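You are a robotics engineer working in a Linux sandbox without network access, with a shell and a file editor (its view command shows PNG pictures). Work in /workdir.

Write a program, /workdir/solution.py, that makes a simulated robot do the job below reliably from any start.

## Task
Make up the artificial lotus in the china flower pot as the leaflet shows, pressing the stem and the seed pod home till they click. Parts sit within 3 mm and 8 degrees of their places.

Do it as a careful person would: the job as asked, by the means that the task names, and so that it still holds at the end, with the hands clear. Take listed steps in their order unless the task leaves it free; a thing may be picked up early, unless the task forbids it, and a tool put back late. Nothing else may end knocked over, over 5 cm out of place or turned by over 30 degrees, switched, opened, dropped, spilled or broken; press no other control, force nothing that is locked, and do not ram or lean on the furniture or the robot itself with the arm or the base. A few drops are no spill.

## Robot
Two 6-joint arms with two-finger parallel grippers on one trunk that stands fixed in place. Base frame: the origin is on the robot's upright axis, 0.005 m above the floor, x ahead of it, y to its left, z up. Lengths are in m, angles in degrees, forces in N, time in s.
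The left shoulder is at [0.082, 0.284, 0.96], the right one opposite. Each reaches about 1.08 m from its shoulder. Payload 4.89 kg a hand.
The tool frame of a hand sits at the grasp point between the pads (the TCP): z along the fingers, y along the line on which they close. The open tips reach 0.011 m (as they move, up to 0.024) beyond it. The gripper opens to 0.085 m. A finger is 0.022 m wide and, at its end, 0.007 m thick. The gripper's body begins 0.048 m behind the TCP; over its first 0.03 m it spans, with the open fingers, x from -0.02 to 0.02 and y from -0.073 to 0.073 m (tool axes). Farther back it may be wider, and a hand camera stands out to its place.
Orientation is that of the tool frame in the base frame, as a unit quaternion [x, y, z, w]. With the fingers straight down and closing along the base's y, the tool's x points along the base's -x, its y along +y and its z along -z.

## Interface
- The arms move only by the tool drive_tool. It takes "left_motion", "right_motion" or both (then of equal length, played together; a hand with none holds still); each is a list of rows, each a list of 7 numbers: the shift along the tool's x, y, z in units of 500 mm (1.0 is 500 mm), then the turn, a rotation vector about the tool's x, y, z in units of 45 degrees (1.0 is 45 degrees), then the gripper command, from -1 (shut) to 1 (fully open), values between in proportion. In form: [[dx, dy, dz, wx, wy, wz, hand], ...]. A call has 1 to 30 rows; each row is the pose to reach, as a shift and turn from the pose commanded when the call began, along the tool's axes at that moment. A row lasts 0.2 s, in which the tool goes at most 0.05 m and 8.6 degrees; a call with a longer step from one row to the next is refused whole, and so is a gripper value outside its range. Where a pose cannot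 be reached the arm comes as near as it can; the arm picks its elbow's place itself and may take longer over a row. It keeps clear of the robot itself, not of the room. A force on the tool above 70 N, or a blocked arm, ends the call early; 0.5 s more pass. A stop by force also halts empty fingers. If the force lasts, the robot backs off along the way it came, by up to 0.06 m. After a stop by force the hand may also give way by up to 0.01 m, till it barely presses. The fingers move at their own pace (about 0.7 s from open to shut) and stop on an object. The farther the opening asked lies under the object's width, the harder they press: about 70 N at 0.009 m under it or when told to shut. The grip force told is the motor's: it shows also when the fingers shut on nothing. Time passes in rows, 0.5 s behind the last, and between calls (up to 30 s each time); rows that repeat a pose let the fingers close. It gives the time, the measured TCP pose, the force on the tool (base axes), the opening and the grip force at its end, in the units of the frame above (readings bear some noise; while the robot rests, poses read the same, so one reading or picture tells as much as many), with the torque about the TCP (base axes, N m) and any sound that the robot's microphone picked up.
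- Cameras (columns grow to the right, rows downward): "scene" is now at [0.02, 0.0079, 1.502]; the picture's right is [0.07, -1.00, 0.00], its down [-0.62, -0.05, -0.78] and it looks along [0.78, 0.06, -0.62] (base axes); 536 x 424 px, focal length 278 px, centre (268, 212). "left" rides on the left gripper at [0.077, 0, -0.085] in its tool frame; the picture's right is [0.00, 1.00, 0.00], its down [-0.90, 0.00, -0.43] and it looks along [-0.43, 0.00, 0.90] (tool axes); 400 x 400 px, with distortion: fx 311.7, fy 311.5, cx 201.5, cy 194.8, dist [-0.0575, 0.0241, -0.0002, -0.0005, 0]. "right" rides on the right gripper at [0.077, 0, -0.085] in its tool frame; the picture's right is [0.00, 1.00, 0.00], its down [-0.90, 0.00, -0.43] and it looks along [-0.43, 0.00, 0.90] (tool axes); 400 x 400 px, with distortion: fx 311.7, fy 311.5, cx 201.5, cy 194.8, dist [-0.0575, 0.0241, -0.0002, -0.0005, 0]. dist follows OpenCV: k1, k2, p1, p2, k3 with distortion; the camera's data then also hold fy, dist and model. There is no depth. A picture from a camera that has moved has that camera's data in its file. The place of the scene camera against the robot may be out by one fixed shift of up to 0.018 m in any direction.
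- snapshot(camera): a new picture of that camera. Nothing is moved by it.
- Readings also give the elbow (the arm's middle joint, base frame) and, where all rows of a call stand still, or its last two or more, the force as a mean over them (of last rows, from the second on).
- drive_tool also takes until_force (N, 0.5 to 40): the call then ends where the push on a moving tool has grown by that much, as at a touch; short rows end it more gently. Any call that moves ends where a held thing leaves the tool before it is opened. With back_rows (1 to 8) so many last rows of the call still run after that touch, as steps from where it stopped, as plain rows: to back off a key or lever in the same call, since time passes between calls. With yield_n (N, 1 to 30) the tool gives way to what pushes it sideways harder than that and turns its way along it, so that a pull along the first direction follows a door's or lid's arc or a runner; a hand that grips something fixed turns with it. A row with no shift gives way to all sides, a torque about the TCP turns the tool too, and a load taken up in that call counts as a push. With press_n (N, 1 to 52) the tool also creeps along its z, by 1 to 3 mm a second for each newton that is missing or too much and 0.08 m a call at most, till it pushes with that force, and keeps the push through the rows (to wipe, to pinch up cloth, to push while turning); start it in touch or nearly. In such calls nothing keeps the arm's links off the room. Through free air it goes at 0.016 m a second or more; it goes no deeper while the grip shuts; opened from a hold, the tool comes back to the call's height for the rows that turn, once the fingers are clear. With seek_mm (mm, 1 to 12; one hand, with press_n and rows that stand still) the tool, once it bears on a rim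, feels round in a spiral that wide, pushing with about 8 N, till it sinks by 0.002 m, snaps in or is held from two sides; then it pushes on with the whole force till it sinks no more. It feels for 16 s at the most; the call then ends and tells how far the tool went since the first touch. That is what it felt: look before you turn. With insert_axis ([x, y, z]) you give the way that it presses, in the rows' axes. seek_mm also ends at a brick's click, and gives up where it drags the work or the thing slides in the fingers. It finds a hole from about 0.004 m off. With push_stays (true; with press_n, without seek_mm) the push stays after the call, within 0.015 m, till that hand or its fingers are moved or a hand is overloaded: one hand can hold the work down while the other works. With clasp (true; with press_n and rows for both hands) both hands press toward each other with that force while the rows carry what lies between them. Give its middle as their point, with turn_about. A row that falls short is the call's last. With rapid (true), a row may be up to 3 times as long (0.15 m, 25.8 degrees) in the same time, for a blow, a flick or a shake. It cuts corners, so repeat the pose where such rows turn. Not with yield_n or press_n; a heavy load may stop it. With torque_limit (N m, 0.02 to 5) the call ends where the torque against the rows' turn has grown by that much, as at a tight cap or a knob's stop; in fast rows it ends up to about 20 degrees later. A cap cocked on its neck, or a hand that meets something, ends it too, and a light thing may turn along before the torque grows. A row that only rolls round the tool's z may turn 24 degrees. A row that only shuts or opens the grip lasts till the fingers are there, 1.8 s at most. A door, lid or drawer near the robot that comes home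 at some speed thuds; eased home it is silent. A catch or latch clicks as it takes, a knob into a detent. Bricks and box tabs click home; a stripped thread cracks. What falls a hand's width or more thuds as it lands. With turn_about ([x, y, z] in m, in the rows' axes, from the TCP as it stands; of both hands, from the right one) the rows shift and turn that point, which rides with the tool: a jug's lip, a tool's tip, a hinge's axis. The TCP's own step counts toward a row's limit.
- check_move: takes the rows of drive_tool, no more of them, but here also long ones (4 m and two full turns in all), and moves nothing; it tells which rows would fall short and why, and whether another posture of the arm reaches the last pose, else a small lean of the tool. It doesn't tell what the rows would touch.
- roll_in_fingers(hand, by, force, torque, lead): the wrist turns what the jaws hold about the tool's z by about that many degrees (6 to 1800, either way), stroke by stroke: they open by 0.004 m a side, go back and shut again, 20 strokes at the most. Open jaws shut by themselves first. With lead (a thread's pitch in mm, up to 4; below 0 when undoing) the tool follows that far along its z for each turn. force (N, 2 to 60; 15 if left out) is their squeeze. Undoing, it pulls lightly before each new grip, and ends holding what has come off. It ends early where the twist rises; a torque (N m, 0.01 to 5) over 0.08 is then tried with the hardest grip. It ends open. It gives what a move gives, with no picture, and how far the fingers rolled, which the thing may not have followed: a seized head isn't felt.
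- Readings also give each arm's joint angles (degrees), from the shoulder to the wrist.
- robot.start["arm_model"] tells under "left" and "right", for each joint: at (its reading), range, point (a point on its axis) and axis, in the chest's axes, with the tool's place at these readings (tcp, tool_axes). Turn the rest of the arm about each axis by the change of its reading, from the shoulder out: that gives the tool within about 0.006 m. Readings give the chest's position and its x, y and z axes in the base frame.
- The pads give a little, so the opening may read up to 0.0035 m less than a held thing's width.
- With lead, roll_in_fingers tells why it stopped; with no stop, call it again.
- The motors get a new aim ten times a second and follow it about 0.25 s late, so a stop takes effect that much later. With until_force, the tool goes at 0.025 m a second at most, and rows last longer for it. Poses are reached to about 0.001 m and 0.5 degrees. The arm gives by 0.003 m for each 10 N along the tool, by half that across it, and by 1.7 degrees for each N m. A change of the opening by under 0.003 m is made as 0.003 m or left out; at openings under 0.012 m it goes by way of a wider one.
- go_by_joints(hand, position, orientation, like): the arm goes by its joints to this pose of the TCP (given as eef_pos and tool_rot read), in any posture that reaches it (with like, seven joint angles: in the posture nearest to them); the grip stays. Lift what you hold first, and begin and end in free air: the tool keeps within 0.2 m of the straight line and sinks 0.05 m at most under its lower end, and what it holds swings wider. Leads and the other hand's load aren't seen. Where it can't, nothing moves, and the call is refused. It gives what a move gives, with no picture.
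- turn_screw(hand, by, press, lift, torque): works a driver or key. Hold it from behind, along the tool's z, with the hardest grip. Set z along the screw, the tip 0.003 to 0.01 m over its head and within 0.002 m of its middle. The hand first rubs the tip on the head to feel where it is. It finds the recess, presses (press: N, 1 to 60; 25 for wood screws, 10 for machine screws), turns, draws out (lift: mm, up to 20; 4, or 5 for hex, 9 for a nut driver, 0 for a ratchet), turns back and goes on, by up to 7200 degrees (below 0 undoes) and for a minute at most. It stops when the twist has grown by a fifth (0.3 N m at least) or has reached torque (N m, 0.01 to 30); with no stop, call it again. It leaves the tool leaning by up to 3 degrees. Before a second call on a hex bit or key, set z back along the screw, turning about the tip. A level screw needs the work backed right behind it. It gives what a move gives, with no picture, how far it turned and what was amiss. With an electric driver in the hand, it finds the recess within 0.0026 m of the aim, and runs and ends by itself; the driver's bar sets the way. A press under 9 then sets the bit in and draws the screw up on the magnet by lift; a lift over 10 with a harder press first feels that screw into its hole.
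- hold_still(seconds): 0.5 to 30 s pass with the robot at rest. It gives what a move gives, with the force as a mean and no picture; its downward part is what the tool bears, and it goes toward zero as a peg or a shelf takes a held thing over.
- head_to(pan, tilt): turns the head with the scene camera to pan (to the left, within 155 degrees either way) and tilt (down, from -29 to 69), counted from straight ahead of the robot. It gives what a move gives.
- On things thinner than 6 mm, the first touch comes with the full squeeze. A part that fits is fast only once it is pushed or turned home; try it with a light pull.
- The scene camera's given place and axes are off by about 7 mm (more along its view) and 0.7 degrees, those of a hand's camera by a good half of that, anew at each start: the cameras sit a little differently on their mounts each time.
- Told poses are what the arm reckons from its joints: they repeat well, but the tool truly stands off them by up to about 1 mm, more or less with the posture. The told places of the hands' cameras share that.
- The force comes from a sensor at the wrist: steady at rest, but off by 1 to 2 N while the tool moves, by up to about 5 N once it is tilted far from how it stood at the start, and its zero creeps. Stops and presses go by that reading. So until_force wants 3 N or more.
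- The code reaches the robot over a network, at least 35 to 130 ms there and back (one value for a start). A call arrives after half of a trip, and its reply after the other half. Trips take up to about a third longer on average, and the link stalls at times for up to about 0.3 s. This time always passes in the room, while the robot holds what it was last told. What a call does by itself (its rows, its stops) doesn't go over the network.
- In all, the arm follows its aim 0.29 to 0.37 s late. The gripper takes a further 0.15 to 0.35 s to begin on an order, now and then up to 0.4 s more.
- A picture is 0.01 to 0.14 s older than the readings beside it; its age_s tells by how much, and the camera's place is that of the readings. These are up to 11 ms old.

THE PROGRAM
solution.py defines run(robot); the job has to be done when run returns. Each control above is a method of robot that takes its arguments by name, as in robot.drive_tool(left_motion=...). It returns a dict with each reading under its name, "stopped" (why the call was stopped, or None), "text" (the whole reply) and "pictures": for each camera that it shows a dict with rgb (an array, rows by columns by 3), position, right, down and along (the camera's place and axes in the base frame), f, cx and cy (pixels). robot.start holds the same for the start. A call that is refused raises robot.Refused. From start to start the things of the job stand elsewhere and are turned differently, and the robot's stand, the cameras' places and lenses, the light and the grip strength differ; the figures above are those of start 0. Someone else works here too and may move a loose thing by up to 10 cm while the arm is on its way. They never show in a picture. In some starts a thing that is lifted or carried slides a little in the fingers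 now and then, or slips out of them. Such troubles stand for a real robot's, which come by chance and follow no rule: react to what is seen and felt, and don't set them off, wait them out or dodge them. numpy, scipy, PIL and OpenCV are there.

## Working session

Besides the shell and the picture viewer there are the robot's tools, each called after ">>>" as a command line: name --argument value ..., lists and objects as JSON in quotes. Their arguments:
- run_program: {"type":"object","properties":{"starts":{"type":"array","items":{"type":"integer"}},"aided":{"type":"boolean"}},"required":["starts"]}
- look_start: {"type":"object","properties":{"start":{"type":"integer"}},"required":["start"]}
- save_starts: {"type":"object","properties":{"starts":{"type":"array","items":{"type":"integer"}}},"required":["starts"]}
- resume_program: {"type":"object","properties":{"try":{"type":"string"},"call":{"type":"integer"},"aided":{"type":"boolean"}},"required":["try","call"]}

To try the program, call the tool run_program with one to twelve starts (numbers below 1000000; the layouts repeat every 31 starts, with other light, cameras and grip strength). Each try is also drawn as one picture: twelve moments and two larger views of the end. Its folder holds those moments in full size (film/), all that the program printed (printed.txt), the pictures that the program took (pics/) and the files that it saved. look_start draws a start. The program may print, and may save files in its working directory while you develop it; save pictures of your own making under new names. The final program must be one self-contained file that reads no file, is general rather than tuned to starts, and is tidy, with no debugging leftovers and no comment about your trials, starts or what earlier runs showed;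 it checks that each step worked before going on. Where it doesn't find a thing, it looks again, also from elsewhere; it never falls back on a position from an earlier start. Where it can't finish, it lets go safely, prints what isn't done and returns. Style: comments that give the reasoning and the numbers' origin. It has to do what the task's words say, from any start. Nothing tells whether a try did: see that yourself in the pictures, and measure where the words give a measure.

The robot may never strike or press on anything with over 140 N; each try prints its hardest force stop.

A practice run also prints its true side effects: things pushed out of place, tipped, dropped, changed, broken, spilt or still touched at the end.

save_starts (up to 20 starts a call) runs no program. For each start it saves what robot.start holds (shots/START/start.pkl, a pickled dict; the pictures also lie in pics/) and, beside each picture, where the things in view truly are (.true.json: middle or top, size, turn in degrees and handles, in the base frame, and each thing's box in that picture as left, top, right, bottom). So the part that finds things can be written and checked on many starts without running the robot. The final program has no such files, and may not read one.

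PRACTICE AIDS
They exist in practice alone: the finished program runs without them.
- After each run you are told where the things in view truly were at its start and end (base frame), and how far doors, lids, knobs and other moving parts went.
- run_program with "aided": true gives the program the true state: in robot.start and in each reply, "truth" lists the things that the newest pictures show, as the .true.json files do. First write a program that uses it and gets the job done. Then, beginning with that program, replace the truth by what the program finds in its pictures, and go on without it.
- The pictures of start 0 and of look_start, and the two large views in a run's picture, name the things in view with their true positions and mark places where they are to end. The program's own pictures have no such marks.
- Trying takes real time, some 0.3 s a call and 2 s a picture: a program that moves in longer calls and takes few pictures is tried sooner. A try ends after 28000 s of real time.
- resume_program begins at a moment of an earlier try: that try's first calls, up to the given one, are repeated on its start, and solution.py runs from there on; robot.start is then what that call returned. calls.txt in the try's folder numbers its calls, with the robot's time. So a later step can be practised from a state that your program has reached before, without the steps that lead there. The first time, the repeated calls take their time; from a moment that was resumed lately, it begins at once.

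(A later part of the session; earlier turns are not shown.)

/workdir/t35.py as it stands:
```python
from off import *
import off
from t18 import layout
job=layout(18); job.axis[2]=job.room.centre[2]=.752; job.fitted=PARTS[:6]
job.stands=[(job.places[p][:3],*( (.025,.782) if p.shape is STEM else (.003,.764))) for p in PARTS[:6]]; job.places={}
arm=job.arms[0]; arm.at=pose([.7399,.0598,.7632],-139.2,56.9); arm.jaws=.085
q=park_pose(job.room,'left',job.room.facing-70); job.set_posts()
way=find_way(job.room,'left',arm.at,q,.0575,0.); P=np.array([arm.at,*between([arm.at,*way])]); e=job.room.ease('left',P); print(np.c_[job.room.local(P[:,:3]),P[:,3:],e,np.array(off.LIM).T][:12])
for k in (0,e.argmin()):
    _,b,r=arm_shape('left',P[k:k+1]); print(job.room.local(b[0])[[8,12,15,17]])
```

```bash
cd /workdir && cat m_job.py
```

```text
# ----------------------------------------------------------------------------------------------------------------------
# Knowing where things are
# ----------------------------------------------------------------------------------------------------------------------

# Calibration views of the gravel, as an offset along the board and the arguments of Bench.aim. Steep and flat, near and
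# far, and to both sides, so that each of the mount's six errors shows in some of them.
CALIBRATION_LOOKS = [(0, 0.2, 40, 38, 0.03), (0, 0.18, 20, 60, 0.03), (0, 0.18, 30, 10, 0.03), (0, 0.18, 100, 15, 0.03),
                     (0, 0.18, 90, 55, 0.03), (0, 0.3, 50, 45, 0.1), (-0.09, 0.26, 0, 45, 0.07),
                     (0.09, 0.26, 0, 45, 0.07)]


class Bench:
    """What is known of the work, and the moves and looks that keep it up to date. One arm works at a time."""

    def __init__(self, robot):
        self.robot = robot
        self.arms = [Arm(robot, hand) for hand in HANDS]
        self.room = None
        self.axis = self.turn = None  # the middle of the pot's foot, and the bearing from which the turns count
        self.working = self.hold = None  # the arm that is not parked, and what it holds
        self.places = {}  # where the parts that are still to fit were last seen
        self.fitted, self.clicked = [], set()
        self.handled = {}  # for each part that has been picked up, the arm and its pose at the seat
        self.astray = set()  # parts that may lie any way up
        self.stands = []  # the holder and the pins that the parts have left
        self.scans = []  # all wide views of the board

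    def goal(self, part):
        return upright(self.axis + UP * part.seat, self.turn + part.turn)

    def on_axis(self, place):
        return np.linalg.norm(place[:2] - self.axis[:2]) < 0.03

    def door(self, part, grip):
        """The free pose from which a grip is entered: above the stem's tip, or out from under the flower."""
        if self.on_axis(grip):
            return pose([*grip[:2], self.axis[2] + max(TIP, part.seat + part.height) + 0.03], *grip[3:])
        out = (grip[:3] - self.axis) * [1, 1, 0]
        spread = max([POT_RADIUS] + [other.radius for other in self.fitted])
        need = spread + max(part.radius, 0.045) + 0.012 - np.linalg.norm(out)
        return shifted(grip, out / np.linalg.norm(out) * max(need, 0) + UP * (part.height - part.hang + 0.035))

    def set_posts(self, without=None, fitted=None):
        """Tell the room what stands in the way, now or once the parts `fitted` are on the stem."""
        fitted = fitted or self.fitted
        posts = [(place[:3], part.radius, place[2] + part.height)
                 for part, place in self.places.items() if part not in (without, *fitted)]
        posts += [(self.axis, part.radius, self.axis[2] + part.seat + part.height) for part in fitted]
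        self.room.posts = posts + [(self.axis, POT_RADIUS, self.axis[2] + RIM)] + self.stands

    def way_to(self, arm, q):
        """A free way to q, or None. An arm that stands in a tight spot may still leave it."""
        part = self.hold and self.hold.part
        self.set_posts(part)
        # A finger with its links is up to 15 mm thick.
        load = (max(part.radius, part.width / 2 + 0.015) + 0.01, part.hang) if part else (arm.jaws / 2 + 0.015, 0.0)
        way = find_way(self.room, arm.hand, arm.at, q, *load)
        ease = self.room.ease(arm.hand, [arm.at, *between([arm.at, *way])])
        return way if ease[-1] > -0.5 and ease.min() > min(ease[0], 0) - 0.5 else None

    def go(self, arm, q):
        if self.working not in (None, arm):
            self.park(self.working)
        self.working = arm
        if arm.joints[1] < -70:  # leaning that far back it has its elbow down, and the ways are not planned for that
            raise Stuck(f"the {arm.hand} arm has changed its posture")
        way = self.way_to(arm, q)
        if not way:
            raise Trouble(f"there is no room for the {arm.hand} arm")
        arm.move(*way, step=0.03 if self.hold else 0.045)
        if np.linalg.norm(arm.at[:3] - q[:3]) > 0.02:
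            raise Trouble(f"the {arm.hand} arm has fallen short")

    def park(self, arm):
        self.go(arm, park_pose(self.room, arm.hand, self.room.facing + 70 * SIDE[arm.hand]))
        self.working = None

    def aim(self, arm, target, distance, turn=50, tilt=38, ahead=0.0):
        """A free pose whose camera sees the target from `distance`, or None.

        The target shows `ahead` beyond the finger tips. The hand keeps as near as it can to `tilt` and to a heading
        that is turned by `turn` toward the other arm.
        """
        self.set_posts()
        arm.jaws = FULL_OPEN
        turns, tilts = (grid.ravel() for grid in np.meshgrid(np.arange(-20, 200, 5.0), np.arange(0, 66, 5.0)))
        headings = self.room.facing + SIDE[arm.hand] * turns
        sight = CORNER - CAMERA
        points = target + tool_axes(headings, tilts) @ (sight * (1 - distance / np.linalg.norm(sight)) - [ahead, 0, 0])
        poses = np.c_[points, headings, tilts]
        ease = self.room.ease(arm.hand, poses)
        best = np.argmax(1000 * np.minimum(ease, 0.3) - 0.3 * abs(turns - turn) - abs(tilts - tilt))
        return poses[best] if ease[best] > 0 and self.way_to(arm, poses[best]) else None

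    def view_from(self, arm, q):
        arm.jaws = FULL_OPEN
        self.go(arm, q)
        return arm.look()

    def scene(self):
        return View(self.robot.snapshot(camera="scene")["pictures"]["scene"])

    def scan(self, near, arms=None):
        """Wide views along the board, the nearest first, and then from two other sides for what may be hidden."""
        for turn, rows in ((50, [-0.03]), (110, [-0.15, 0.08]), (10, [-0.03])):
            targets = [self.room.centre + x * flat(self.room.facing - 90) + y * flat(self.room.facing)
                       for x in (-0.36, -0.2, 0.0, 0.2, 0.36) for y in rows]
            for target in sorted(targets, key=lambda t: np.linalg.norm(t - near[:3])):
                for arm in sorted(arms or self.arms, key=lambda a: SIDE[a.hand] * target[1]):
                    q = self.aim(arm, target, 0.42, turn, ahead=0.06)
                    if q is not None:
                        self.scans.append(self.view_from(arm, q))
                        yield self.scans[-1]
                        break

    def survey(self, arm, hover, target):
        """Three close views, which give depth too: past either side of the nearly shut fingers, then from `hover`."""
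        arm.jaws = 0.03
        views, axes = [], tool_axes(*hover[3:])
        for side in (-1, 1):
            sight, eye = axes @ np.array([-0.25, 0.4 * side, 0.98]), hover[:3] + axes @ (CAMERA - CORNER)
            shift = target - sight * (target[2] - eye[2]) / sight[2] - eye
            for q in (shifted(hover, k * shift) for k in (1, 0.7, 0.4)):
                if self.room.ease(arm.hand, q)[0] > 0 and self.way_to(arm, q):
                    self.go(arm, q)
                    views.append(arm.look())
                    break
        return views + [self.view_from(arm, hover)]

    def find_room(self):
        view = View(self.robot.start["pictures"]["scene"])
        for pan in (None, 0, -30, 30):
            if pan is not None:
                self.robot.head_to(pan=pan, tilt=42)
                view = self.scene()
            score, facing, centre = find_board(view)
            if score > 0.42:  # about half of its outline
                self.room, self.axis, self.turn = Room(centre, facing), centre.copy(), facing - 90
                return
        raise Stuck("the work board is not in sight")

    def refine_room(self):
        """The turns count from the board's long side, which the calibrated hand cameras see better than the head."""
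        board, quality = fit_shape(self.scans, BOARD, upright(self.room.centre, self.turn),
                                   [0.02, 0.02, 0.001, 1, 0, 0], (16, 10, 5, 2.5), share=0.1, tries=300)
        D('board', q0=quality, turn=board[3] - self.turn)  #D
        if quality > CERTAIN:
            self.room, self.turn = Room([*board[:2], self.axis[2]], board[3] + 90), board[3]

    def find_pot(self, arm):
        """Find the empty pot roughly, and take the camera's colour cast from its white rim."""
        for view in self.scan(self.axis, [arm]):
            place, merit = best_of(detect(view, POT, self.axis + UP * z, 0.3, rise=0.01)
                                   for z in np.arange(-0.045, 0.05, 0.015))  # the head gives heights to a few cm
            D('pot', None, place, merit)  #D
            if merit > 0.6:
                self.axis, self.room.centre[2] = place[:3], place[2]
                rim = view.project(self.axis + UP * RIM + 0.05 * flat(np.arange(0, 360, 5.0)))
                arm.cast = arm.cast + np.median(view.sample(rim[None], view.tone)[0], 0)[:2]
                return
        raise Stuck("the pot is not in sight")

    def calibrate(self, arm):
        """Calibrate this hand's camera, which also gives the pot's exact place and with it the board's height."""
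        for _ in range(3):
            self.find_pot(arm)
            if PARTS[0] not in self.places:
                self.find(PARTS[0], self.axis)  # the tall stem has to be known before the hand comes low
            gravel, side = self.axis + UP * GRAVEL, SIDE[arm.hand] * flat(self.room.facing - 90)
            poses = (self.aim(arm, gravel + aside * side, *look) for aside, *look in CALIBRATION_LOOKS)
            views = [self.view_from(arm, q) for q in poses if q is not None]
            if len(views) < 4:
                continue
            gravel, misfit, counts = calibrate(views, gravel)
            place, quality = fit_shape(views, POT, upright(gravel - UP * GRAVEL), [0.005, 0.005, 0, 0, 0, 0],
                                       WIDE_SEARCH)
            D('cal', None, place, quality, misfit=misfit, counts=counts, mount=arm.mount * [1000, 1000, 1000, 57.3, 57.3, 57.3])  #D
            # If someone has moved the pot between the views, they do not agree.
            if misfit < 1.5 and quality > SURE and sum(count > 8 for count in counts) >= max(len(views) - 1, 4):
                self.axis, self.room.centre[2] = place[:3], place[2]
                for part, seen in self.places.items():
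                    seen[2] = self.axis[2] + part.stand
                return
            arm.mount[:] = 0
        raise Stuck(f"the {arm.hand} camera could not be calibrated")

    def search(self, part, views, near, half, cell):
        """The part's likeliest place round `near`, and its merit. One that is astray may lean or lie overturned."""
        rests, lean = [(part.shape, 0, near[2] - self.axis[2])], 0
        if part in self.astray:
            rests += [(part.shape, 0, 0.015)]  # on a pin or on another part
            rests += [(part.fall.shape, *rest) for rest in part.fall.rests.items()]
            lean = 6
        found = []
        for shape, over, level in rests:
            centre = np.append(near[:2], self.axis[2] + level)
            place, merit = best_of(detect(view, shape, centre, half, cell, lean=lean, over=over) for view in views)
            if len(views) > 1:
                leeway = [0.003, 0.003, 0.0005 * (1 + lean), 4, lean, lean]
                place, quality = fit_shape(views, shape, place, leeway, WIDE_SEARCH)
                merit = quality * max(colour_match(view, shape, place) for view in views)
            found.append((place, merit))
        if lean: D('rests', q0=np.array([f[1] * 10 for f in found]))  #D
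        return best_of(found)

    def find(self, part, near):
        """Scan the board until the part shows, noting any other missing part on the way."""
        self.places.pop(part, None)
        for count, view in enumerate(self.scan(near)):
            if count == 5:  # the whole board has been seen once, so it does not stand upright
                self.astray.add(part)
            for other in PARTS[len(self.fitted):]:
                if other not in self.places:
                    middle = view.on_level([view.middle], self.axis[2] + other.stand)[0]
                    place, merit = self.search(other, [view], middle, 0.34, 0.002)
                    if merit > SURE:
                        D('found', other, place, merit)  #D
                        self.places[other] = place
            if part in self.places:
                return
        raise Stuck(f"the {part.name} is nowhere to be seen")

    def find_on_stem(self, part):
        """Look whether, and how, a part that the hand has let go sits on the flower."""
        arm, seated = self.handled[part]
        views = self.survey(arm, self.door(part, seated), self.axis + UP * (TIP - 0.01))
        levels = [0, LEDGE - part.seat] if part.shape is LEAVES else [0]  # the collar can hang on the upper shoulder
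        shape = stem_tip(135) if part.shape is STEM else part.shape
        place, quality = best_of(fit_shape(views, shape, self.goal(part) + [0, 0, z, 0, 0, 0],
                                           [0.001, 0.001, 0.001, 15, 0, 0], tries=30) for z in levels)
        D('CHECK', part, place, quality, off=(place - self.goal(part))[:3] * 1000, turn=wrap(place[3] - self.goal(part)[3], part.shape.period))  #D
        if quality > LIKELY or part in self.clicked:
            self.places[part] = place
        return part in self.places

    def know(self, part):
        if part not in self.places:
            near = self.working.at
            if not (part in self.handled and self.find_on_stem(part)):
                self.find(part, near)

    def inspect(self, arm, part, hover):
        """Measure the part from `hover`. If it is not as the grip was planned for, that is trouble."""
        known = self.places[part]
        if part.shape is STEM or part in self.astray:
            views = self.survey(arm, hover, along(known, 0.8 * part.height))
        else:
            views = [self.view_from(arm, hover)]
        place, merit = self.search(part, views, known, 0.12, 0.0015)  # things may be moved by up to 0.1
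        D('hover', part, place, merit)  #D
        if merit < (SURE if part in self.astray else CERTAIN):
            self.astray.add(part)
            self.find(part, known)
            raise Trouble(f"the {part.name} is not where it was seen")
        self.places[part] = place
        turn = 0 if part.shape.fold == 1 or overturned(place) else wrap(place[3] - known[3], part.shape.period)
        if abs(turn) > 8 or np.linalg.norm(along(place, 0.04) - along(known, 0.04)) > 0.02:
            raise Trouble(f"the {part.name} is not where it was seen")
        return place

    def landmark(self):
        """What shows best of the flower from above, and where it should be."""
        if len(self.fitted) < 2:
            return POT, upright(self.axis)
        return self.fitted[-1].shape, self.goal(self.fitted[-1])

    def find_flower(self):
        """Find the pot again, with all that is in it, after it has been moved."""
< truncated lines 271-476 >
...  if arm.at[2] - seated[2] < (0.0055 if part.shape is POD else 0.009):
                return True
            arm.move(raised(arm.at, 0.003))
        arm.move(self.door(part, seated), step=0.006)
        return False

    def press(self, arm, clicks):
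        """Press down until the arm has heard more than `clicks` clicks, then take the load off again.

        Arm and pads give about 1 mm for 2 N, so a step adds 6 N. Push fits take up to 49 N; the robot stops at 70.
        The hand follows a sideways load, so that it does not tip the pot.
        """
        zero, first = arm.force, arm.at
        for _ in range(30):
            load = arm.force - zero
            if arm.clicks > clicks or load[2] > 54 or arm.at[2] < first[2] - 0.012:
                break
            arm.move(pose([*(first[:2] + 0.0002 * load[:2]), arm.at[2] - 0.0035], *arm.at[3:]), step=0.001)
        D('pressed', clicks=arm.clicks - clicks, h=(arm.at - first)[:3] * 1000, f=arm.force - zero)  #D
        for _ in range(5):
            if (arm.force - zero)[2] > 4:
                arm.move(shifted(arm.at, (arm.force - zero) * [0.0002, 0.0002, 0.00045]), step=0.004)

    def press_from_above(self, part):
        """Press on the part's top with the shut finger tips, which does not depend on the pads' friction."""
        arm, seated = self.handled[part]
        top = pose(self.places.pop(part)[:3] + UP * part.height, *seated[3:])
        clicks, arm.jaws = arm.clicks, 0.0
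        self.go(arm, raised(top, 0.02))
        arm.move(raised(top, 0.006), step=0.005)
        arm.settle(raised(top, 0.006))
        if arm.feel_down(top):
            self.press(arm, clicks)
        arm.move(raised(arm.at, 0.025), step=0.008)
        if arm.clicks > clicks:
            self.clicked.add(part)

    def rise(self, arm, part):
        top = self.door(part, arm.at)[2] if self.on_axis(arm.at) else self.axis[2] + part.height + 0.04
        arm.move(raised(arm.at, max(top - arm.at[2], 0)), step=0.008)

    def let_go(self):
        """Open, no wider than the petals allow, and rise. The part's place is forgotten, so it will be looked at."""
        arm, part = self.hold.arm, self.hold.part
        if part.clicks and arm.clicks > self.hold.clicks and self.on_axis(arm.at):
            self.clicked.add(part)
        self.hold = None
        del self.places[part]
        arm.set_jaws(min(part.width + (0.005 if part.shape in (LEAVES, *LOW_HUBS) else 0.01), FULL_OPEN))
        self.rise(arm, part)

    def free_hand(self):
        """After trouble: put what the hand still holds back where it came from, unless it is at its seat."""
        hold = self.hold
        if not hold:
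            return
        home = self.places[hold.part]
        at_seat = np.linalg.norm((hold.place - self.goal(hold.part))[:3]) < 0.012
        if hold.firm() and not at_seat and not self.on_axis(home):
            try:
                self.rise(hold.arm, hold.part)
                if overturned(home):
                    self.go(hold.arm, raised(hold.taken, 0.04))
                    hold.arm.feel_down(hold.taken)
                else:
                    self.carry(home, hold.taken[3])
                    self.lower(home)
            except Trouble as trouble:
                print(f"While putting it back: {trouble}.")
        self.let_go()

    def free_spots(self, part, gap):
        """Spots on the board where the part has this much room all round, the nearest first."""
        spots = [self.room.centre + x * flat(self.room.facing - 90) + y * flat(self.room.facing)
                 for x in np.arange(-0.32, 0.33, 0.04) for y in np.arange(-0.12, 0.13, 0.04)]
        self.set_posts(part)
        spots = [spot for spot in spots if min(post_gap(spot, post) for post in self.room.posts) > part.radius + gap]
        return sorted(spots, key=lambda spot: np.linalg.norm((spot - self.places[part][:3])[:2]))

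    def plan_turn_over(self, part):
        """Plan to grip an overturned part with the hand tilted back, and to right it by tilting the hand forward.

        The stem is swung fully upright, over the pot. Low over the board the wrist allows a tilt of 64 degrees only,
        so a ring or the pod is swung just far enough to fall onto its foot, or onto its side for a second go.
        """
        fall, place = part.fall, self.places[part]
        spots = [spot for spot in self.free_spots(part, 0.04) if abs(self.room.local(spot)[1]) < 0.1] or [place[:3]]
        ends = [self.axis + UP * (part.seat + fall.contact)] if part.shape is STEM else np.array(spots) + UP * 0.02
        lean, lie = np.hypot(*place[4:]), bearing(stance(place)[:, 2])
        swing, flattest = (lean, 110) if part.shape is STEM else (lean - 77 * (lean > 105), 64)

        def ease(arm, poses):
            return np.min([self.room.ease(arm.hand, raised(np.array(poses), z)) for z in (0, 0.07)], 0).clip(max=0.5)

        options = []
        for arm in self.arms:
            headings = self.room.facing + SIDE[arm.hand] * np.arange(-30, 330, 10.0)
            for tilt in np.arange(-40, 30 if part.shape is POD else 0, 12.0):
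                # On its side it has to be gripped along its axis; upside down, any heading will do.
                grips = [pad_pose(along(place, fall.contact), fall.pad, heading, tilt)
                         for heading in headings if lean > 155 or abs(wrap(heading - lie)) <= 5]
                downs = [pad_pose(end, fall.pad, heading, np.minimum(tilt + swing, flattest))
                         for end in ends for heading in headings]
                first, last = ease(arm, grips), ease(arm, downs)
                travel = abs(np.array(grips)[:, None] - downs) @ [0.2, 0.2, 0, 0.001, 0]
                merit = np.minimum(first[:, None], last) - travel - 0.4 * (tilt + swing > flattest)
                i, j = np.unravel_index(merit.argmax(), merit.shape)
                options.append((Plan(min(first[i], last[j]), arm, grips[i], downs[j]), merit[i, j]))
        return best_of(options)[0]

    def turn_over(self, part):
        """Right a part that has fallen over. The stem cannot stand by itself and goes straight into the pot."""
        plan, fall, place = self.plan_turn_over(part), part.fall, self.places[part]
        arm, (heading, tilt), on_side = plan.arm, plan.grip[3:], np.hypot(*place[4:]) <= 155
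        D('turn over ' + part.name, hand=arm.hand, ease=plan.ease, grip=plan.grip[3:], down=plan.seated[3:], to=self.room.local(plan.seated[:3]) * 100)  #D
        hover = self.aim(arm, along(place, 0.8 * part.height), 0.19)
        if plan.ease < -0.15 or hover is None:
            raise Stuck(f"the {part.name} lies overturned out of reach")
        place = self.inspect(arm, part, hover)
        if on_side:
            heading += wrap(bearing(stance(place)[:, 2]) - heading)
        grip = pad_pose(along(place, fall.contact), fall.pad, heading, tilt)
        grip[2] = max(grip[2], self.axis[2])
        arm.jaws = fall.width + (0.012 if part.shape in FALLS else 0.004)
        self.go(arm, raised(grip, 0.05))
        arm.settle(raised(grip, 0.012))
        arm.feel_down(raised(grip, 0.004))
        self.grasp(arm, part, place, fall.width, grip)
        arm.move(raised(arm.at, part.radius + 0.04), step=0.008)
        if part.shape is STEM:
            self.carry(self.goal(part), plan.seated[3])
            if not self.lower(self.goal(part)):
                raise Trouble("the stem will not go in")
            self.let_go()
            return
        self.go(arm, raised(plan.seated, part.radius + 0.04))
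        arm.move(raised(plan.seated, part.radius - 0.005), step=0.008)
        arm.feel_down(plan.seated, part.radius)
        self.hold = None
        del self.places[part]
        arm.set_jaws(fall.width + 0.008)
        # The fingers are now under it, so they leave backward rather than upward.
        away = (0.01 + part.radius) * UP / 4 - (0.03 + part.radius) * flat(arm.at[3])
        arm.move(shifted(arm.at, away), step=0.006)

    def set_out(self, part):
        """If the part cannot be fitted from where it lies, right it or move it. Tells whether it had to."""
        self.know(part)
        place, earlier = self.places[part], PARTS[:PARTS.index(part)]
        if overturned(place):
            self.turn_over(part)
            return True
        ease = self.plan(part, place, self.goal(part), earlier).ease
        if (ease > 0.1 and np.hypot(*place[4:]) < 4) or part.shape is STEM or self.on_axis(place):
            return False
        for spot in (upright(spot, place[3]) for spot in self.free_spots(part, 0.03)):
            plan = self.plan(part, place, spot)
            if plan.ease > 0.1 and self.plan(part, spot, self.goal(part), earlier).ease > 0.3:
                D('relocate ' + part.name, hand=plan.arm.hand, ease=plan.ease, to=self.room.local(spot[:3]) * 1000)  #D
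                self.take(part, plan)
                self.carry(spot, plan.seated[3])
                if not self.lower(spot):
                    raise Trouble(f"the {part.name} could not be set down")
                self.let_go()
                return True
        return False

    def fit(self, part):
        """Put the part on its seat or, if it is on the stem already, turn it to its place there."""
        plan = self.plan(part, self.places[part], self.goal(part))
        D('plan ' + part.name, hand=plan.arm.hand, ease=plan.ease, turn=SIDE[plan.arm.hand] * (plan.grip[3] - self.room.facing), tilt=plan.grip[4], swing=plan.seated[3] - plan.grip[3])  #D
        if plan.ease < -0.15:
            raise Stuck(f"the {part.name} is out of reach")
        if self.on_axis(plan.grip):
            self.take(part, plan)
            seated = self.lower(self.goal(part))
        else:
            self.locate_axis(plan.arm, self.door(part, plan.seated))
            before = self.scene()
            self.take(part, plan)
            for _ in range(2):
                self.carry(self.goal(part), plan.seated[3])
                if self.pot_moved(before):
                    raise Trouble("the pot has been moved")
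                seated = self.lower(self.goal(part))
                if seated:
                    break
        if not seated:
            raise Trouble(f"the {part.name} will not go on")
        if part.shape is STEM:  # it would lean if it were let go before the click
            self.press(plan.arm, self.hold.clicks)
        self.let_go()

    def sits_right(self, part):
        """Whether the part was seen on its seat.

        On the stem a part cannot be 3 mm aside, so the distance only has to tell a seated part from one that hangs.
        The turn is held to a third of the 8 degrees allowed, as later parts may jog it.
        """
        if part in self.clicked or part.shape is STEM:
            return part in self.clicked
        error = self.places[part] - self.goal(part)
        return np.linalg.norm(error[:3]) < 0.005 and abs(wrap(error[3], part.shape.period)) < 2.5

    def advance(self):
        """Do what the next part needs. The pod is pressed only once it is seen to sit right: the click is final."""
        part = PARTS[len(self.fitted)]
        self.know(part)
        if not self.sits_right(part):
            if not self.set_out(part):
                self.fit(part)
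        elif part.clicks and part not in self.clicked:
            self.press_from_above(part)
        else:
            self.fitted.append(part)
            del self.places[part]
        return part not in self.fitted

    def straighten_leaves(self):
        """The loose collar can swing round when the stem is jogged. If it has, lead a leaf back between the fingers."""
        off = self.leaves_turn()
        if abs(off) < 3.5:
            return False
        self.set_posts(fitted=PARTS[:1])
        # A leaf is widest, 52 mm, at 48 mm from the stem. The fingers leave it 1.5 mm of play, which an overshoot of
        # 2.5 degrees makes up for. They come in along the leaf, flat enough to pass under the blossom.
        options, hub = [], self.goal(PARTS[1])[:3] + UP * 0.004
        for arm in self.arms:
            for tilt in (58, 66):
                rough = self.room.facing + 90 * SIDE[arm.hand]
                first, last = rough + wrap(self.turn - rough, 180) + np.array([off, -2.5 * np.sign(off)])
                way = [(0.15, first), *((0.048, heading) for heading in np.linspace(first, last, 7)), (0.15, last)]
                way = np.array([pose(hub - radius * flat(heading), heading, tilt) for radius, heading in way])
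                merit = min(self.room.ease(arm.hand, way).min(), 0.5) + 0.1 * (arm is self.working)
                options.append(((arm, way), merit))
        arm, way = best_of(options)[0]
        D('straighten', hand=arm.hand, off=off)  #D
        arm.jaws = 0.072
        self.go(arm, way[0])
        arm.move(way[1], step=0.012)
        arm.set_jaws(0.0535)
        arm.move(*way[2:-1], step=0.002)
        arm.set_jaws(0.072)
        arm.move(way[-1], step=0.012)
        return True

    def retire(self):
        if self.working:
            self.park(self.working)

    def repeat(self, step, *arguments):
        """Call the step, each time with empty hands, until it has nothing more to do. Tells whether it got there."""
        for _ in range(10):
            try:
                self.free_hand()
                if not step(*arguments):
                    return True
            except Trouble as trouble:
                print(f"Looking again: {trouble}.")
        return False

    def work(self):
        self.find_room()
        for arm in self.arms:
            self.park(arm)
        for arm in self.arms:
            if not self.repeat(self.calibrate, arm):
                raise Stuck(f"the {arm.hand} camera could not be calibrated")
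        for part in PARTS:
            self.repeat(self.know, part)
        self.refine_room()
        for part in PARTS:  # move now what the growing flower would put out of reach
            self.repeat(self.set_out, part)
        for _ in range(2 * len(PARTS)):  # a ring that turns after it was fitted takes another round
            if not self.repeat(self.advance):
                break
            straight = len(self.fitted) < 3 or self.repeat(self.straighten_leaves)
            if self.fitted == PARTS:
                print("The lotus is made up." if straight else "All parts are on, but the leaves may be askew.")
                return
        raise Stuck(f"the {PARTS[len(self.fitted)].name} could not be fitted")


def run(robot):
    robot = spy(robot)  #D
    job = Job(robot)
    try:
        job.work()
    except (Stuck, Trouble) as reason:
        print(f"Stopped: {reason}. Not fitted: {', '.join(part.name for part in PARTS if part not in job.fitted)}.")
    try:
        if not job.repeat(job.retire):
            raise Stuck("the way is not free")
    except Stuck as reason:
        print(f"The hands are not drawn clear: {reason}.")
```

```bash
cd /workdir && sed -n 268,480p m_job.py
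```

```text
    def find_flower(self):
        """Find the pot again, with all that is in it, after it has been moved."""
        shape, expected = self.landmark()
        for view in self.scan(self.axis):
            place, merit = detect(view, shape, expected[:3], 0.2)
            if merit > SURE:
                if shape.fold > 2 and np.linalg.norm((place - expected)[:2]) > 0.01:
                    self.turn += wrap(place[3] - expected[3], shape.period)
                self.axis[:2] = place[:2]
                return
        raise Stuck("the pot is not in sight")

    def locate_axis(self, arm, hover):
        """Measure the stem's tip, or the empty socket, and see that the last ring still sits right.

        This is done with the hand and in the posture that will thread the next part, so the arm's own error cancels.
        """
        views = self.survey(arm, hover, self.axis + UP * (TIP - 0.01 if self.fitted else GRAVEL))
        shape, expected = self.landmark()
        place, quality = best_of(fit_shape(views, shape, turned(expected, off), [0.003, 0.003, 0.001, 5, 0, 0])
                                 for off in (np.arange(0, shape.period, 8) if shape.fold > 1 else [0]))
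        D('axis by ' + shape.name, None, upright([*place[:2], self.axis[2] + place[2] - expected[2]]), quality)  #D
        if quality < LIKELY:
            self.find_flower()
            raise Trouble("the pot has been moved")
        self.axis[:2] = place[:2]
        if shape.fold > 2 and abs(wrap(place[3] - expected[3], shape.period)) > 4.5:
            self.places[self.fitted.pop()] = place
            raise Trouble(f"the {shape.name} has turned on the stem")
        if self.fitted:
            bare = max(135, 1000 * (self.fitted[-1].seat - PARTS[0].seat) + 13)  # just above the last 12 mm hub
            place, quality = fit_shape(views, stem_tip(bare), self.goal(PARTS[0]), [0.001, 0.001, 0.001, 0, 0, 0],
                                       (4, 2.5, 2))
            D('axis by tip', PARTS[0], place, quality)  #D
            if quality > SURE:
                self.axis[:2] = place[:2]

    def pot_moved(self, before):
        """Whether the head now sees the pot elsewhere than in the view `before`; a held part blinds the hand camera."""
        middle, cell = self.axis + UP * 0.05, 0.003
        scores = cv2.matchTemplate(self.scene().plan(middle, 0.18, cell), before.plan(middle, 0.06, cell),
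                                   cv2.TM_CCOEFF_NORMED)
        D('scene', best=scores.max(), here=scores[len(scores) // 2, len(scores) // 2])  #D
        return scores.max() > scores[len(scores) // 2, len(scores) // 2] + 0.1

    def leaves_turn(self):
        """How far the leaves are turned from their place, by a flat look in under the blossom."""
        goal = self.goal(PARTS[1])
        for arm in sorted(self.arms, key=lambda a: a is not self.working):
            for turn in (30, 70):
                q = self.aim(arm, goal[:3] + UP * 0.015, 0.2, turn, 65, 0.13)
                if q is not None:
                    views, leeway = [self.view_from(arm, q)], [0.001, 0.001, 0.001, 5, 0, 0]
                    place, quality = best_of(fit_shape(views, LEAVES, turned(goal, off), leeway, share=0.4)
                                             for off in np.arange(-88, 90, 8.0))
                    D('leaves', PARTS[1], place, quality, off=wrap(place[3] - goal[3], 180), tilt=q[4])  #D
                    if quality > LIKELY:
                        return wrap(place[3] - goal[3], 180)
        raise Trouble("the leaves cannot be made out")


# ----------------------------------------------------------------------------------------------------------------------
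# Making up the lotus
# ----------------------------------------------------------------------------------------------------------------------

Plan = namedtuple("Plan", "ease arm grip seated")

# Where to try next when a bore catches on the stem. A bore is 1 mm wider than the stem, hence the spacing.
SPIRAL = [np.zeros(3), *(0.001 * flat(np.arange(0, 360, 72.0))), *(0.002 * flat(np.arange(30, 360, 60.0)))]


class Job(Bench):
    """The handling. The steps given to `repeat` do one piece of work and tell whether there may be more to do."""

    def __init__(self, robot):
        super().__init__(robot)
        self.misses = Counter()

    def plan(self, part, place, goal, fitted=None):
        """Choose the arm and the grip that take the part from `place` to `goal` most freely."""
        self.set_posts(part, fitted)
        period = part.shape.period
        least = wrap(goal[3] - place[3], period)
        swings = [0, -20, 20, -40, 40] if part.shape.fold == 1 else [least, least - period, least + period]
        liked = (55, 100, 15, 140)[self.misses[part] % 4]  # after a miss, come from another side
        neighbours = [(p[:3], other.radius, p[2] + other.height)
                      for other, p in self.places.items() if other is not part]
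        options = []
        for arm in self.arms:
            side = SIDE[arm.hand]
            headings = {round(part.grip_pose(place, self.room.facing + side * turn, 0.0)[3], 3)
                        for turn in np.arange(-60, 200, 5.0)}
            # A lean toward the heading is taken out by tilting the hand; a lean across it spoils the grip.
            pairs = [(part.grip_pose(place, heading, tilt - lean / 2),
                      part.grip_pose(goal, heading + swing, tilt + lean / 2))
                     for heading in headings for lean in [place[4:] @ flat(heading + 90)[:2]]
                     for tilt in part.tilts for swing in (swings[:1] if self.on_axis(place) else swings)]
            poses = [q for pair in pairs for grip in pair for q in (grip, self.door(part, grip))]
            ease = self.room.ease(arm.hand, poses).reshape(-1, 4).min(1)
            grips, seats = np.swapaxes(pairs, 0, 1)
            fingers = grips[:, :3] + np.array([tool_axes(*grips.T[3:]) @ [0.011, k * (part.width / 2 + 0.007), -back]
                                               for k in (-1, 1) for back in (0.01, 0.03)])
            crowding = sum(np.maximum(0.016 - post_gap(fingers, post), 0).max(0) for post in neighbours)
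            # Weighed against one degree off the best tilt. Room for arm and fingers counts far more than the rest.
            cost = (-300 * np.minimum(ease, 0.5) + 5000 * crowding + 3 * abs(flat(grips[:, 3])[:, :2] @ place[4:])
                    + abs(seats[:, 4] - part.tilts[0]) + 0.4 * abs(seats - grips)[:, 3]
                    + 0.2 * abs(side * (grips[:, 3] - self.room.facing) - liked) + 30 * side * place[1])
            best = cost.argmin()
            options.append((cost[best], Plan(ease[best], arm, grips[best], seats[best])))
        return min(options, key=lambda option: option[0])[1]

    def pick(self, arm, part, grip):
        """Measure the part, bring the fingers down beside it and grip it."""
        door = self.door(part, grip)
        place = self.inspect(arm, part, door)
        arm.jaws = min(part.width + (0.006 if part.shape in (LEAVES, *LOW_HUBS) else 0.014), FULL_OPEN)
        grip = part.grip_pose(place, *grip[3:])
        if part.shape is not STEM:
            arm.move(raised(grip, 0.035), raised(grip, 0.022), step=0.006)
            place, quality = fit_shape([arm.look()], part.shape, place, [0.002, 0.002, 0.0005, 3, 0, 0], share=0.25)
            D('close', part, place, quality)  #D
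            if quality < LIKELY:
                arm.move(door)
                raise Trouble(f"the {part.name} is not where it was seen")
            grip = part.grip_pose(place, *grip[3:])
        above = raised(grip, 0.01 if part.shape in LOW_HUBS else 0.02)
        arm.move(above, step=0.012)
        arm.settle(above)
        if part.shape in LOW_HUBS:
            # The petals slope down to the hub, so narrower jaws get deeper: touch, narrow, and touch again. The last
            # 3 mm only spring the arm, by some 5 N, which keeps the tips down while they close.
            arm.feel_down(raised(grip, 0.001))
            arm.set_jaws(part.width + 0.002)
            if arm.feel_down(raised(grip, -0.001)):
                arm.move(raised(arm.at, -0.003), step=0.0015)
        else:
            arm.feel_down(raised(grip, 0.005))
        self.grasp(arm, part, place, part.width, grip)

    def grasp(self, arm, part, place, width, grip):
        """Close the jaws, and back off again unless they hold the part as deep as meant."""
        # The stem is pressed home by friction and needs the full grip. For the others half of it is plenty.
        arm.set_jaws(0 if part.shape is STEM else width - 0.0055)
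        hold = Hold(arm, part, place, width)
        D('grip', part, place, 0, o=arm.opening * 1000, sq=arm.squeeze, off=(arm.at - grip)[:3] * 1000)  #D
        if not hold.firm() or arm.at[2] > grip[2] + 0.0045:
            arm.set_jaws(min(width + 0.008, FULL_OPEN))
            arm.move(raised(arm.at, 0.04), step=0.012)
            self.astray.add(part)
            self.misses[part] += 1
            raise Trouble(f"the jaws missed the {part.name}")
        self.hold, self.places[part] = hold, place

    def take(self, part, plan):
        """Pick the part up and lift it off its pin or holder. One that is on the stem is only eased off its seat."""
        arm = plan.arm
        self.pick(arm, part, plan.grip)
        if part not in self.handled:
            radius, height = (0.025, 0.03) if part.shape is STEM else (0.003, 0.012)
            self.stands.append((self.places[part][:3], radius, self.axis[2] + height))
        self.handled[part] = arm, plan.seated
        self.astray.add(part)
        if self.on_axis(plan.grip):
            arm.move(raised(arm.at, 0.002))
        else:
            arm.move(raised(arm.at, 0.03 if part.shape is STEM else 0.015), self.door(part, arm.at), step=0.008)

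    def carry(self, goal, heading):
        """Bring the held part over its goal."""
        hold = self.hold
        arm, part = hold.arm, hold.part
        if part.shape is STEM and self.on_axis(goal) and not overturned(self.places[part]):
            # The stem's foot is lost against the gravel, so it is measured beside the pot, over the plain board.
            door = self.door(part, hold.pose_for(goal, heading))
            back = (self.places[part] - goal)[:3] * [1, 1, 0]
            gates = [shifted(door, 0.13 * way) for way in (back / np.linalg.norm(back), -flat(self.room.facing))]
            self.go(arm, gates[int(self.room.ease(arm.hand, gates[0])[0] < 0)])
            hold.measure()
        self.go(arm, self.door(part, hold.pose_for(goal, heading)))

    def lower(self, goal):
        """Lower the held part by feel, trying round about where it catches. Tells whether it has reached its seat."""
        hold = self.hold
        arm, part = hold.arm, hold.part
        # The heights over the seat at which it can catch: a holder or pin, or the socket, the tip and the shoulder.
        if not self.on_axis(goal):
            ledges = [0.027 if part.shape is STEM else 0.012]
        else:
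            ledges = np.array({STEM: [GRAVEL], LEAVES: [TIP, LEDGE]}.get(part.shape, [TIP])) - part.seat
        for shift in SPIRAL:
            if not (part.shape is STEM and self.on_axis(goal)):
                hold.measure()
            seated = shifted(hold.pose_for(goal, arm.at[3]), shift)
            height = arm.at[2] - seated[2]
            # Line up exactly 4 mm above each ledge; from the first one on, go by feel.
            for stop in [z + 0.004 for z in ledges if z + 0.004 < height] or [height]:
                if stop < ledges[0] - 0.03 < arm.at[2] - seated[2] and arm.feel_down(raised(seated, stop + 0.005), 0):
                    break
                arm.move(raised(seated, stop), step=0.008)
                arm.settle(raised(seated, stop))
            else:
                if not arm.feel_down(raised(seated, -0.004), 0.008):
                    raise Trouble(f"the {part.name} met no seat")
            D('down', h=(arm.at[2] - seated[2]) * 1000)  #D
            if not hold.firm():
                raise Trouble(f"the {part.name} has slipped out")
            # Caught on the tip, the pod stands 9 mm too high and any other part 21 mm or more.
            if arm.at[2] - seated[2] < (0.0055 if part.shape is POD else 0.009):
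                return True
            arm.move(raised(arm.at, 0.003))
        arm.move(self.door(part, seated), step=0.006)
        return False
```

```bash
cd /workdir && cat m_arm.py; python3 t35.py; cat t32.py; cat t18.py; cat off.py
```

```text
# ----------------------------------------------------------------------------------------------------------------------
# Driving an arm
# ----------------------------------------------------------------------------------------------------------------------

class Trouble(Exception):
    """A step went amiss; it is worth looking again and repeating it."""


class Stuck(Exception):
    """The job cannot go on."""


class Arm:
    """One arm with its camera. `at` is its measured pose, `jaws` the opening that goes with every move."""

    def __init__(self, robot, hand):
        self.robot, self.hand = robot, hand
        self.mount, self.cast = np.zeros(6), np.zeros(2)
        self.clicks = 0
        self.read(robot.start)
        self.jaws = FULL_OPEN

    def read(self, reply):
        h = self.hand
        self.tcp = np.array(reply[h + "_eef_pos"])
        self.axes = Rotation.from_quat(reply[h + "_tool_rot"]).as_matrix()
        self.force = np.array(reply[h + "_contact_force"])
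        self.opening, self.squeeze = reply[h + "_opening"], reply[h + "_gripper_force"]
        sounds = [line for line in reply["text"].split("\n") if line.startswith("heard")]
        self.clicks += any("snap" in sound or "click" in sound for sound in sounds)
        # The first and the last joint tell which way round the wrist is wound.
        self.joints = reply[h + "_joint angles"]
        rough = SIDE[h] * (180 + self.joints[0] - self.joints[6])
        heading = rough + wrap(bearing(self.axes[:, 1]) + 90 - rough)
        tilt = np.degrees(np.arctan2(self.axes[2, 0], -self.axes[2, 2]))
        self.at = pose(self.tcp + self.axes @ CORNER, heading, tilt)
        return reply["stopped"]

    def drive(self, rows, **options):
        grip = np.full(len(rows), np.clip(2 * self.jaws / FULL_OPEN - 1, -1, 1))
        try:
            return self.read(self.robot.drive_tool(**{self.hand + "_motion": np.c_[rows, grip].tolist()}, **options))
        except self.robot.Refused as refusal:
            raise Trouble(f"a move was refused ({refusal})") from refusal

    def play(self, poses, **options):
        """Drive through the poses, one to a row. Gives the reason if the robot stops on the way."""
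        while len(poses):
            # A call takes 30 rows, and its rotation vectors have to stay short of half a turn.
            count = min(30, max(1, int(np.sum(np.cumsum(abs(poses[:, 3] - self.at[3]) > 160) == 0))))
            tcp, axes = tcp_of(poses[:count])
            shift = (tcp - self.tcp) @ self.axes / 0.5
            turn = Rotation.from_matrix(self.axes.T @ axes).as_rotvec(degrees=True) / 45
            stopped = self.drive(np.c_[shift, turn], **options)
            if stopped:
                return stopped
            poses = poses[count:]
        return None

    def move(self, *way, step=0.045):
        """Go straight from pose to pose, `step` a row. Being stopped on the way is trouble."""
        # Poses take the jaws to be level. If a knock has left them askew, the first row would be too long a turn.
        askew = Rotation.from_matrix(self.axes.T @ tcp_of(self.at)[1]).as_rotvec(degrees=True)
        if np.linalg.norm(askew) > 2.5:
            self.drive(np.linspace(0, [0, 0, 0, *askew / 45], 24))
        stopped = self.play(np.vstack([between([self.at, *way], step), way[-1]]))
        if stopped:
            raise Trouble(stopped)

    def settle(self, q):
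        """A move ends about 1 mm out, twice a bore's play. Readings are steady to 0.1 mm, so drive the rest away."""
        for _ in range(3):
            if np.linalg.norm(self.at[:2] - q[:2]) < 0.0002 and abs(self.at[2] - q[2]) < 0.0005:
                break
            self.move(q, step=0.01)

    def feel_down(self, q, near=0.002):
        """Creep to 5 mm below q and tell whether something was touched on the way.

        4 N is twice the sensor's error in motion. A stop more than `near` above q counts only if it comes again.
        """
        for _ in range(8):
            before = self.at[2]
            if not self.play(between([self.at, raised(q, -0.005)], 0.0015), until_force=4):
                return False
            if self.at[2] < q[2] + near or before - self.at[2] < 0.0005:
                break
        return True

    def set_jaws(self, opening):
        self.jaws = opening
        self.drive(np.zeros((3, 6)))

    def look(self):
        picture = self.robot.snapshot(camera=self.hand)["pictures"][self.hand]
        return View(picture, self.mount, self.cast, (self.tcp, self.axes, self.opening))


class Hold:
    """A part between the jaws, and how it lies there (`point` and `axes`, in tool axes)."""

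    def __init__(self, arm, part, place, width):
        self.arm, self.part, self.width = arm, part, width
        self.clicks, self.taken = arm.clicks, arm.at
        self.note(place)
        self.point[1] = 0  # closing has pushed it to the middle

    def note(self, place):
        self.point, self.axes = (place[:3] - self.arm.tcp) @ self.arm.axes, self.arm.axes.T @ stance(place)

    @property
    def place(self):
        return place_of(self.arm.tcp + self.arm.axes @ self.point, self.arm.axes @ self.axes)

    def pose_for(self, goal, heading):
        """The pose near this heading that stands the part upright at the goal."""
        point, turn = goal[:3], goal[3]
        tilt = np.degrees(np.arctan2(self.axes[0, 2], -self.axes[2, 2]))
        if self.part.shape.fold > 1:
            heading += wrap(turn - place_of(point, tool_axes(heading, tilt) @ self.axes)[3], self.part.shape.period)
        return pad_pose(point, self.point, heading, tilt)

    def firm(self):
        """Whether the jaws still press on something of the right width; the pads give by up to 3.5 mm."""
        return self.arm.squeeze > 4 and -0.004 < self.arm.opening - self.width < 0.002

    def measure(self):
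        """Look whether the part has slid. It can slide along the pads and turn between them, but not move across."""
        arm, part = self.arm, self.part
        if not self.firm():
            raise Trouble(f"the {part.name} has slipped out")
        view, shape = arm.look(), STEM_ENDS if part.shape is STEM else part.shape
        turns = part.shape.fold > 1
        tips = 0.1 if part.shape is POD else 1.0  # the pod's small face tells too little about its lean
        # No slide, a small one and a large one are tried in turn. A larger one has to fit clearly better.
        known, bar = self.place, SURE
        for leeway, search in (([0.0004, 0.0004, 0.0002, turns, 0.15, 0.15], dict(reaches=(3, 2))),
                               ([0.002, 0.0004, 0.003, 5 * turns, 0.3, 2.5 * tips], dict(tries=300)),
                               ([0.003, 0.0004, 0.004, 15 * turns, 1.0 * tips, 4.5 * tips], dict(tries=600))):
            place, quality = fit_shape([view], shape, known, leeway, share=0.25, pivot=part.contact,
                                       heading=arm.at[3], **search)
            if quality > bar:
                self.note(place)
                bar = quality + 0.08
        D('held', part, self.place, bar - 0.08, was=known)  #D
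[[  -0.2    -0.05    0.01 -139.2    56.9     0.16    0.59    6.92   13.67    9.47    7.05   17.05]
 [  -0.2    -0.05    0.05 -139.2    56.9    -0.17    0.5     6.95   13.67    9.47    7.05   17.05]
 [  -0.2    -0.05    0.1  -139.2    56.9    -0.69    0.33    7.01   13.67    9.47    7.05   17.05]
 [  -0.2    -0.05    0.14 -139.2    56.9    -0.03    0.1     7.1    13.67    9.47    7.05   17.05]
 [  -0.2    -0.05    0.18 -139.2    56.9    -0.21   -0.21    7.22   13.67    9.47    7.05   17.05]
 [  -0.21   -0.08    0.19 -133.73   51.73    1.58    1.58    6.55   12.87    8.99    7.04   15.77]
 [  -0.22   -0.1     0.2  -128.25   46.55    2.12    3.26    5.92   12.1     8.49    7.27   14.51]
 [  -0.24   -0.13    0.21 -122.78   41.38    1.96    4.79    5.34   11.36    7.98    7.76   13.29]
 [  -0.25   -0.15    0.22 -117.31   36.21    1.99    6.16    4.83   10.64    7.48    8.5    12.14]
 [  -0.26   -0.18    0.23 -111.84   31.04    2.16    7.34    4.39    9.95    6.99    9.5    11.06]
 [  -0.28   -0.2     0.25 -106.36   25.86    2.44    8.32    4.02    9.3     6.53   10.75   10.08]
 [  -0.29   -0.23    0.26 -100.89   20.69    2.81    9.1     3.73    8.68    6.07   12.21    9.21]]
[[-0.38  0.11  0.18]
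 [-0.36  0.    0.26]
 [-0.49  0.01  0.24]
 [-0.49 -0.08  0.26]]
[[-0.38  0.11  0.27]
 [-0.36  0.    0.34]
 [-0.49  0.01  0.32]
 [-0.49 -0.08  0.33]]
# kinematic dry run
import sys, traceback
from multiprocessing import Pool
import off
from off import *
from t18 import layout
G=off.__dict__
def sim(arg):
    n,seed=arg; rng=np.random.default_rng(seed+n*100); job=layout(n); out=[]; tag=''
    for a in job.arms: a.at=park_pose(job.room,a.hand,job.room.facing+70*SIDE[a.hand])
    if seed:
        for _ in range(100):
            k=rng.integers(-4,7); sh=rng.uniform(.05,.1)*flat(rng.uniform(0,360)); p=(job.axis if k<0 else job.places[PARTS[k]][:3])+sh; r=.054 if k<0 else max(PARTS[k].radius,.02)
            l=job.room.local(p)
            if abs(l[1])<.15-.03 and abs(l[0])<.36 and all(np.linalg.norm((p-q[:3])[:2])>r+o.radius for o,q in job.places.items() if k<0 or o is not PARTS[k]) and (k<0 or np.linalg.norm(p-job.axis)>r+.06): break
        if k<0: job.axis=p
        else: job.places[PARTS[k]][:3]=p
        tag=f"({'pot' if k<0 else PARTS[k].name[:5]} {l[0]:.2f} {l[1]:.2f})"
    def move(self,*way,step=.045):
        P=between([self.at,*way],.015,5); e=job.room.ease(self.hand,P); L=np.array(G['LIM']); st=[f.name for f in traceback.extract_stack()]
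        if st[-2]!='go': e=L.min(0)
        if e.min()<-.2: out.append(f"{'/'.join(st[-4:-2])}{len(job.fitted)}{self.hand[0]}:{e.min():.1f}{'FNRSB'[L[:,e.argmin()].argmin()] if L[:,e.argmin()].min()<=e.min()+1e-9 else 'c'}")
        self.at=np.array(way[-1])
    Arm.move=move; Arm.look=lambda s:None; Arm.set_jaws=lambda s,o:setattr(s,'jaws',o)
    G['fit_shape']=lambda v,sh,g,*a,**k:(g, 1.0-abs(wrap(g[3]-job.turn-8,180))/1000)
    def attempt(f,*a):
        try: return f(*a)
        except (Trouble,Stuck) as e: out.append(f"{'/'.join(x.name for x in traceback.extract_tb(e.__traceback__)[1:])}{len(job.fitted)} !{str(e)[-22:]}")
    def cal(arm):
        next(job.scan(job.axis,[arm]))
        job.find=lambda *a:None; G['calibrate']=lambda v,g:(g,0,[18]*len(v)); job.find_pot=lambda a:None; job.calibrate(arm)
    def scanall():
        for v in job.scan(job.axis): pass
    def take(part,plan):
        job.go(plan.arm,job.door(part,plan.grip)); arm=plan.arm
        arm.move(plan.grip); arm.tcp,arm.axes=tcp_of(arm.at); job.hold=Hold(arm,part,job.places[part],part.width); job.hold.measure=lambda:None; arm.move(job.door(part,plan.grip))
    def lower(goal): job.places[job.hold.part]=goal; out.append('reloc'+str(job.room.local(goal[:3])[:2])); return True
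    job.take=take; job.lower=lower; job.let_go=lambda:setattr(job,'hold',None)
    def fit(part):
        job.set_out(part)
        plan=job.plan(part,job.places[part],job.goal(part)); arm=plan.arm
        if plan.ease<.1: out.append(f'{part.name[:5]} e{plan.ease:.1f}')
        if plan.ease<-.15: return
        job.survey(arm,job.door(part,plan.seated),job.axis+UP*(TIP-.01 if job.fitted else GRAVEL))
        d=job.door(part,plan.grip); job.survey(arm,d,along(job.places[part],.8*part.height))
        arm.move(plan.grip); arm.tcp,arm.axes=tcp_of(arm.at); job.hold=Hold(arm,part,job.places[part],part.width); job.hold.measure=lambda:None
        arm.move(d)
        try: job.carry(job.goal(part),plan.seated[3])
        finally: job.hold=None
        job.survey(arm,job.door(part,plan.seated),job.axis+UP*(TIP-.01))
    for arm in job.arms: attempt(cal,arm)
    attempt(scanall)
    if len(sys.argv)>2:
        for part in PARTS: attempt(job.set_out,part)
    for part in PARTS:
        attempt(fit,part); job.fitted.append(part); del job.places[part]
        if len(job.fitted)>2: attempt(job.straighten_leaves if seed%2 else job.leaves_turn)
    attempt(job.retire)
    return f"{n}/{seed}{tag} "+' '.join(out) if out else ''
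if __name__=='__main__':
    with Pool(2) as p: R=p.map(sim,eval(sys.argv[1]))
    print('\n'.join(r[:230] for r in R if r))
from off import *
import json,glob
import off
LAST={}
off.D=lambda *a,**k: LAST.update(k)
def layout(n):
    st=pickle.load(open(f'shots/{n}/start.pkl','rb')); T={}
    for f in glob.glob(f'shots/{n}/pics/*.true.json'):
        j=json.load(open(f)); j=j.get('things',j) if isinstance(j,dict) else j
        for t in j: T[t['name']]=t
    class R: start=st
    job=Job(R); O=true_place({'truth':T},'china flower pot') if 'china flower pot' in T else None
    if O is None:
        b=T['dark grey work board']; O=np.array([*(np.array([*b['centre'][:2],b['foot_top_z'][0]+.009])-.02*flat(b['yaw']+90)),b['yaw'],0,0])
    f=O[3]+90; job.room=Room(O[:3]+.02*flat(f),f); job.axis=O[:3].copy(); job.turn=O[3]
    for part,nm,(x,y,t) in zip(PARTS,list(NAMES)[1:],[(-.22,.09,0),(-.27,-.055,8),(-.11,.105,0),(.26,.065,0),(.15,-.055,0),(.11,.11,0),(-.13,-.06,0)]):
        job.places[part]=true_place({'truth':T},nm) if nm in T else upright(O[:3]+x*flat(f-90)+y*flat(f)+UP*part.stand,O[3]+t)
    return job

if __name__=='__main__':
  for n in range(31):
    job=layout(n); out=[]
    for k,part in enumerate(PARTS):
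        p=job.plan(part,job.places[part],job.goal(part),PARTS[:k])
        if p.ease<.4 or k==1: out.append(f"{part.name[:5]} {p.arm.hand[0]} e{p.ease:.2f} t{SIDE[p.arm.hand]*(p.grip[3]-job.room.facing):.0f}/{p.grip[4]:.0f}")
        if p.ease<.1:
            try: job.set_out(part)
            except AttributeError: out.append(str(LAST))
    print(n,*out,end=' | ')
import pickle,sys
from mont import montage
for _f in ('m_motion.py','m_view.py','m_see.py','m_parts.py','m_arm.py','m_job.py'):
    try: exec(compile(open(_f).read(),_f,'exec'))
    except FileNotFoundError: pass
np.set_printoptions(precision=2,suppress=True,linewidth=170)
def load(run): return pickle.load(open(f'runs/{run}/shots.pkl','rb'))
def mk(p,m,cast=(0,0)): return View(p,m,cast,(*p['tool'],p['opening']))
def draw(v,shape,place,sc=2,crop=None):
    im=cv2.resize(np.clip(v.rgb*1.2,0,255).astype(np.uint8),None,fx=sc,fy=sc,interpolation=cv2.INTER_CUBIC)
    cs,_=cv2.findContours(cv2.resize(v.clear,None,fx=sc,fy=sc),cv2.RETR_LIST,cv2.CHAIN_APPROX_NONE); cv2.drawContours(im,cs,-1,(0,100,255),1)
    ax=stance(place); own,_=shape.edges((v.position-place[:3])@ax)
    for u in v.project(place[:3]+own@ax.T): cv2.circle(im,tuple(int(x) for x in np.round(np.clip((u+.5)*sc-.5,-9999,9999))),1,(0,255,255),-1)
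    if crop:
        c=np.clip(np.round(v.project(place[:3]+own.mean(0)@ax.T)),crop,400-crop).astype(int); im=im[int((c[1]-crop)*sc):int((c[1]+crop)*sc),int((c[0]-crop)*sc):int((c[0]+crop)*sc)]
    return im
NAMES={'china flower pot':('POT',0),'lotus stem':('STEM',0),'leaf collar':('LEAVES',0),'lotus calyx':('CALYX',.0037),'large petal ring':('LARGE',0),'middle petal ring':('MIDDLE',.0026),'small petal ring':('SMALL',0),'lotus seed pod':('POD',0)}
def true_place(p,n):
    t=p['truth'][n]; return np.array([*(np.array([*t['centre'][:2],t['foot_top_z'][0]])-NAMES[n][1]*flat(t['yaw'])),t['yaw'],0,0])
def shp(n): return globals()[NAMES[n][0]]
def cast_of(S,h,m):
    c=[q for q in S if q['name']=='cal' and q['hand']==h][0]; v=mk(c,m); O=true_place(c,'china flower pot')[:3]
    return np.median(v.sample(v.project(O+UP*.0775+.05*flat(np.arange(0,360,5.)))[None],v.tone)[0],0)[:2]
def mv(p): return View(p,p['mount'],p['cast'],(*p['tool'],p['opening'])) if p['hand']!='scene' else View(p)
```

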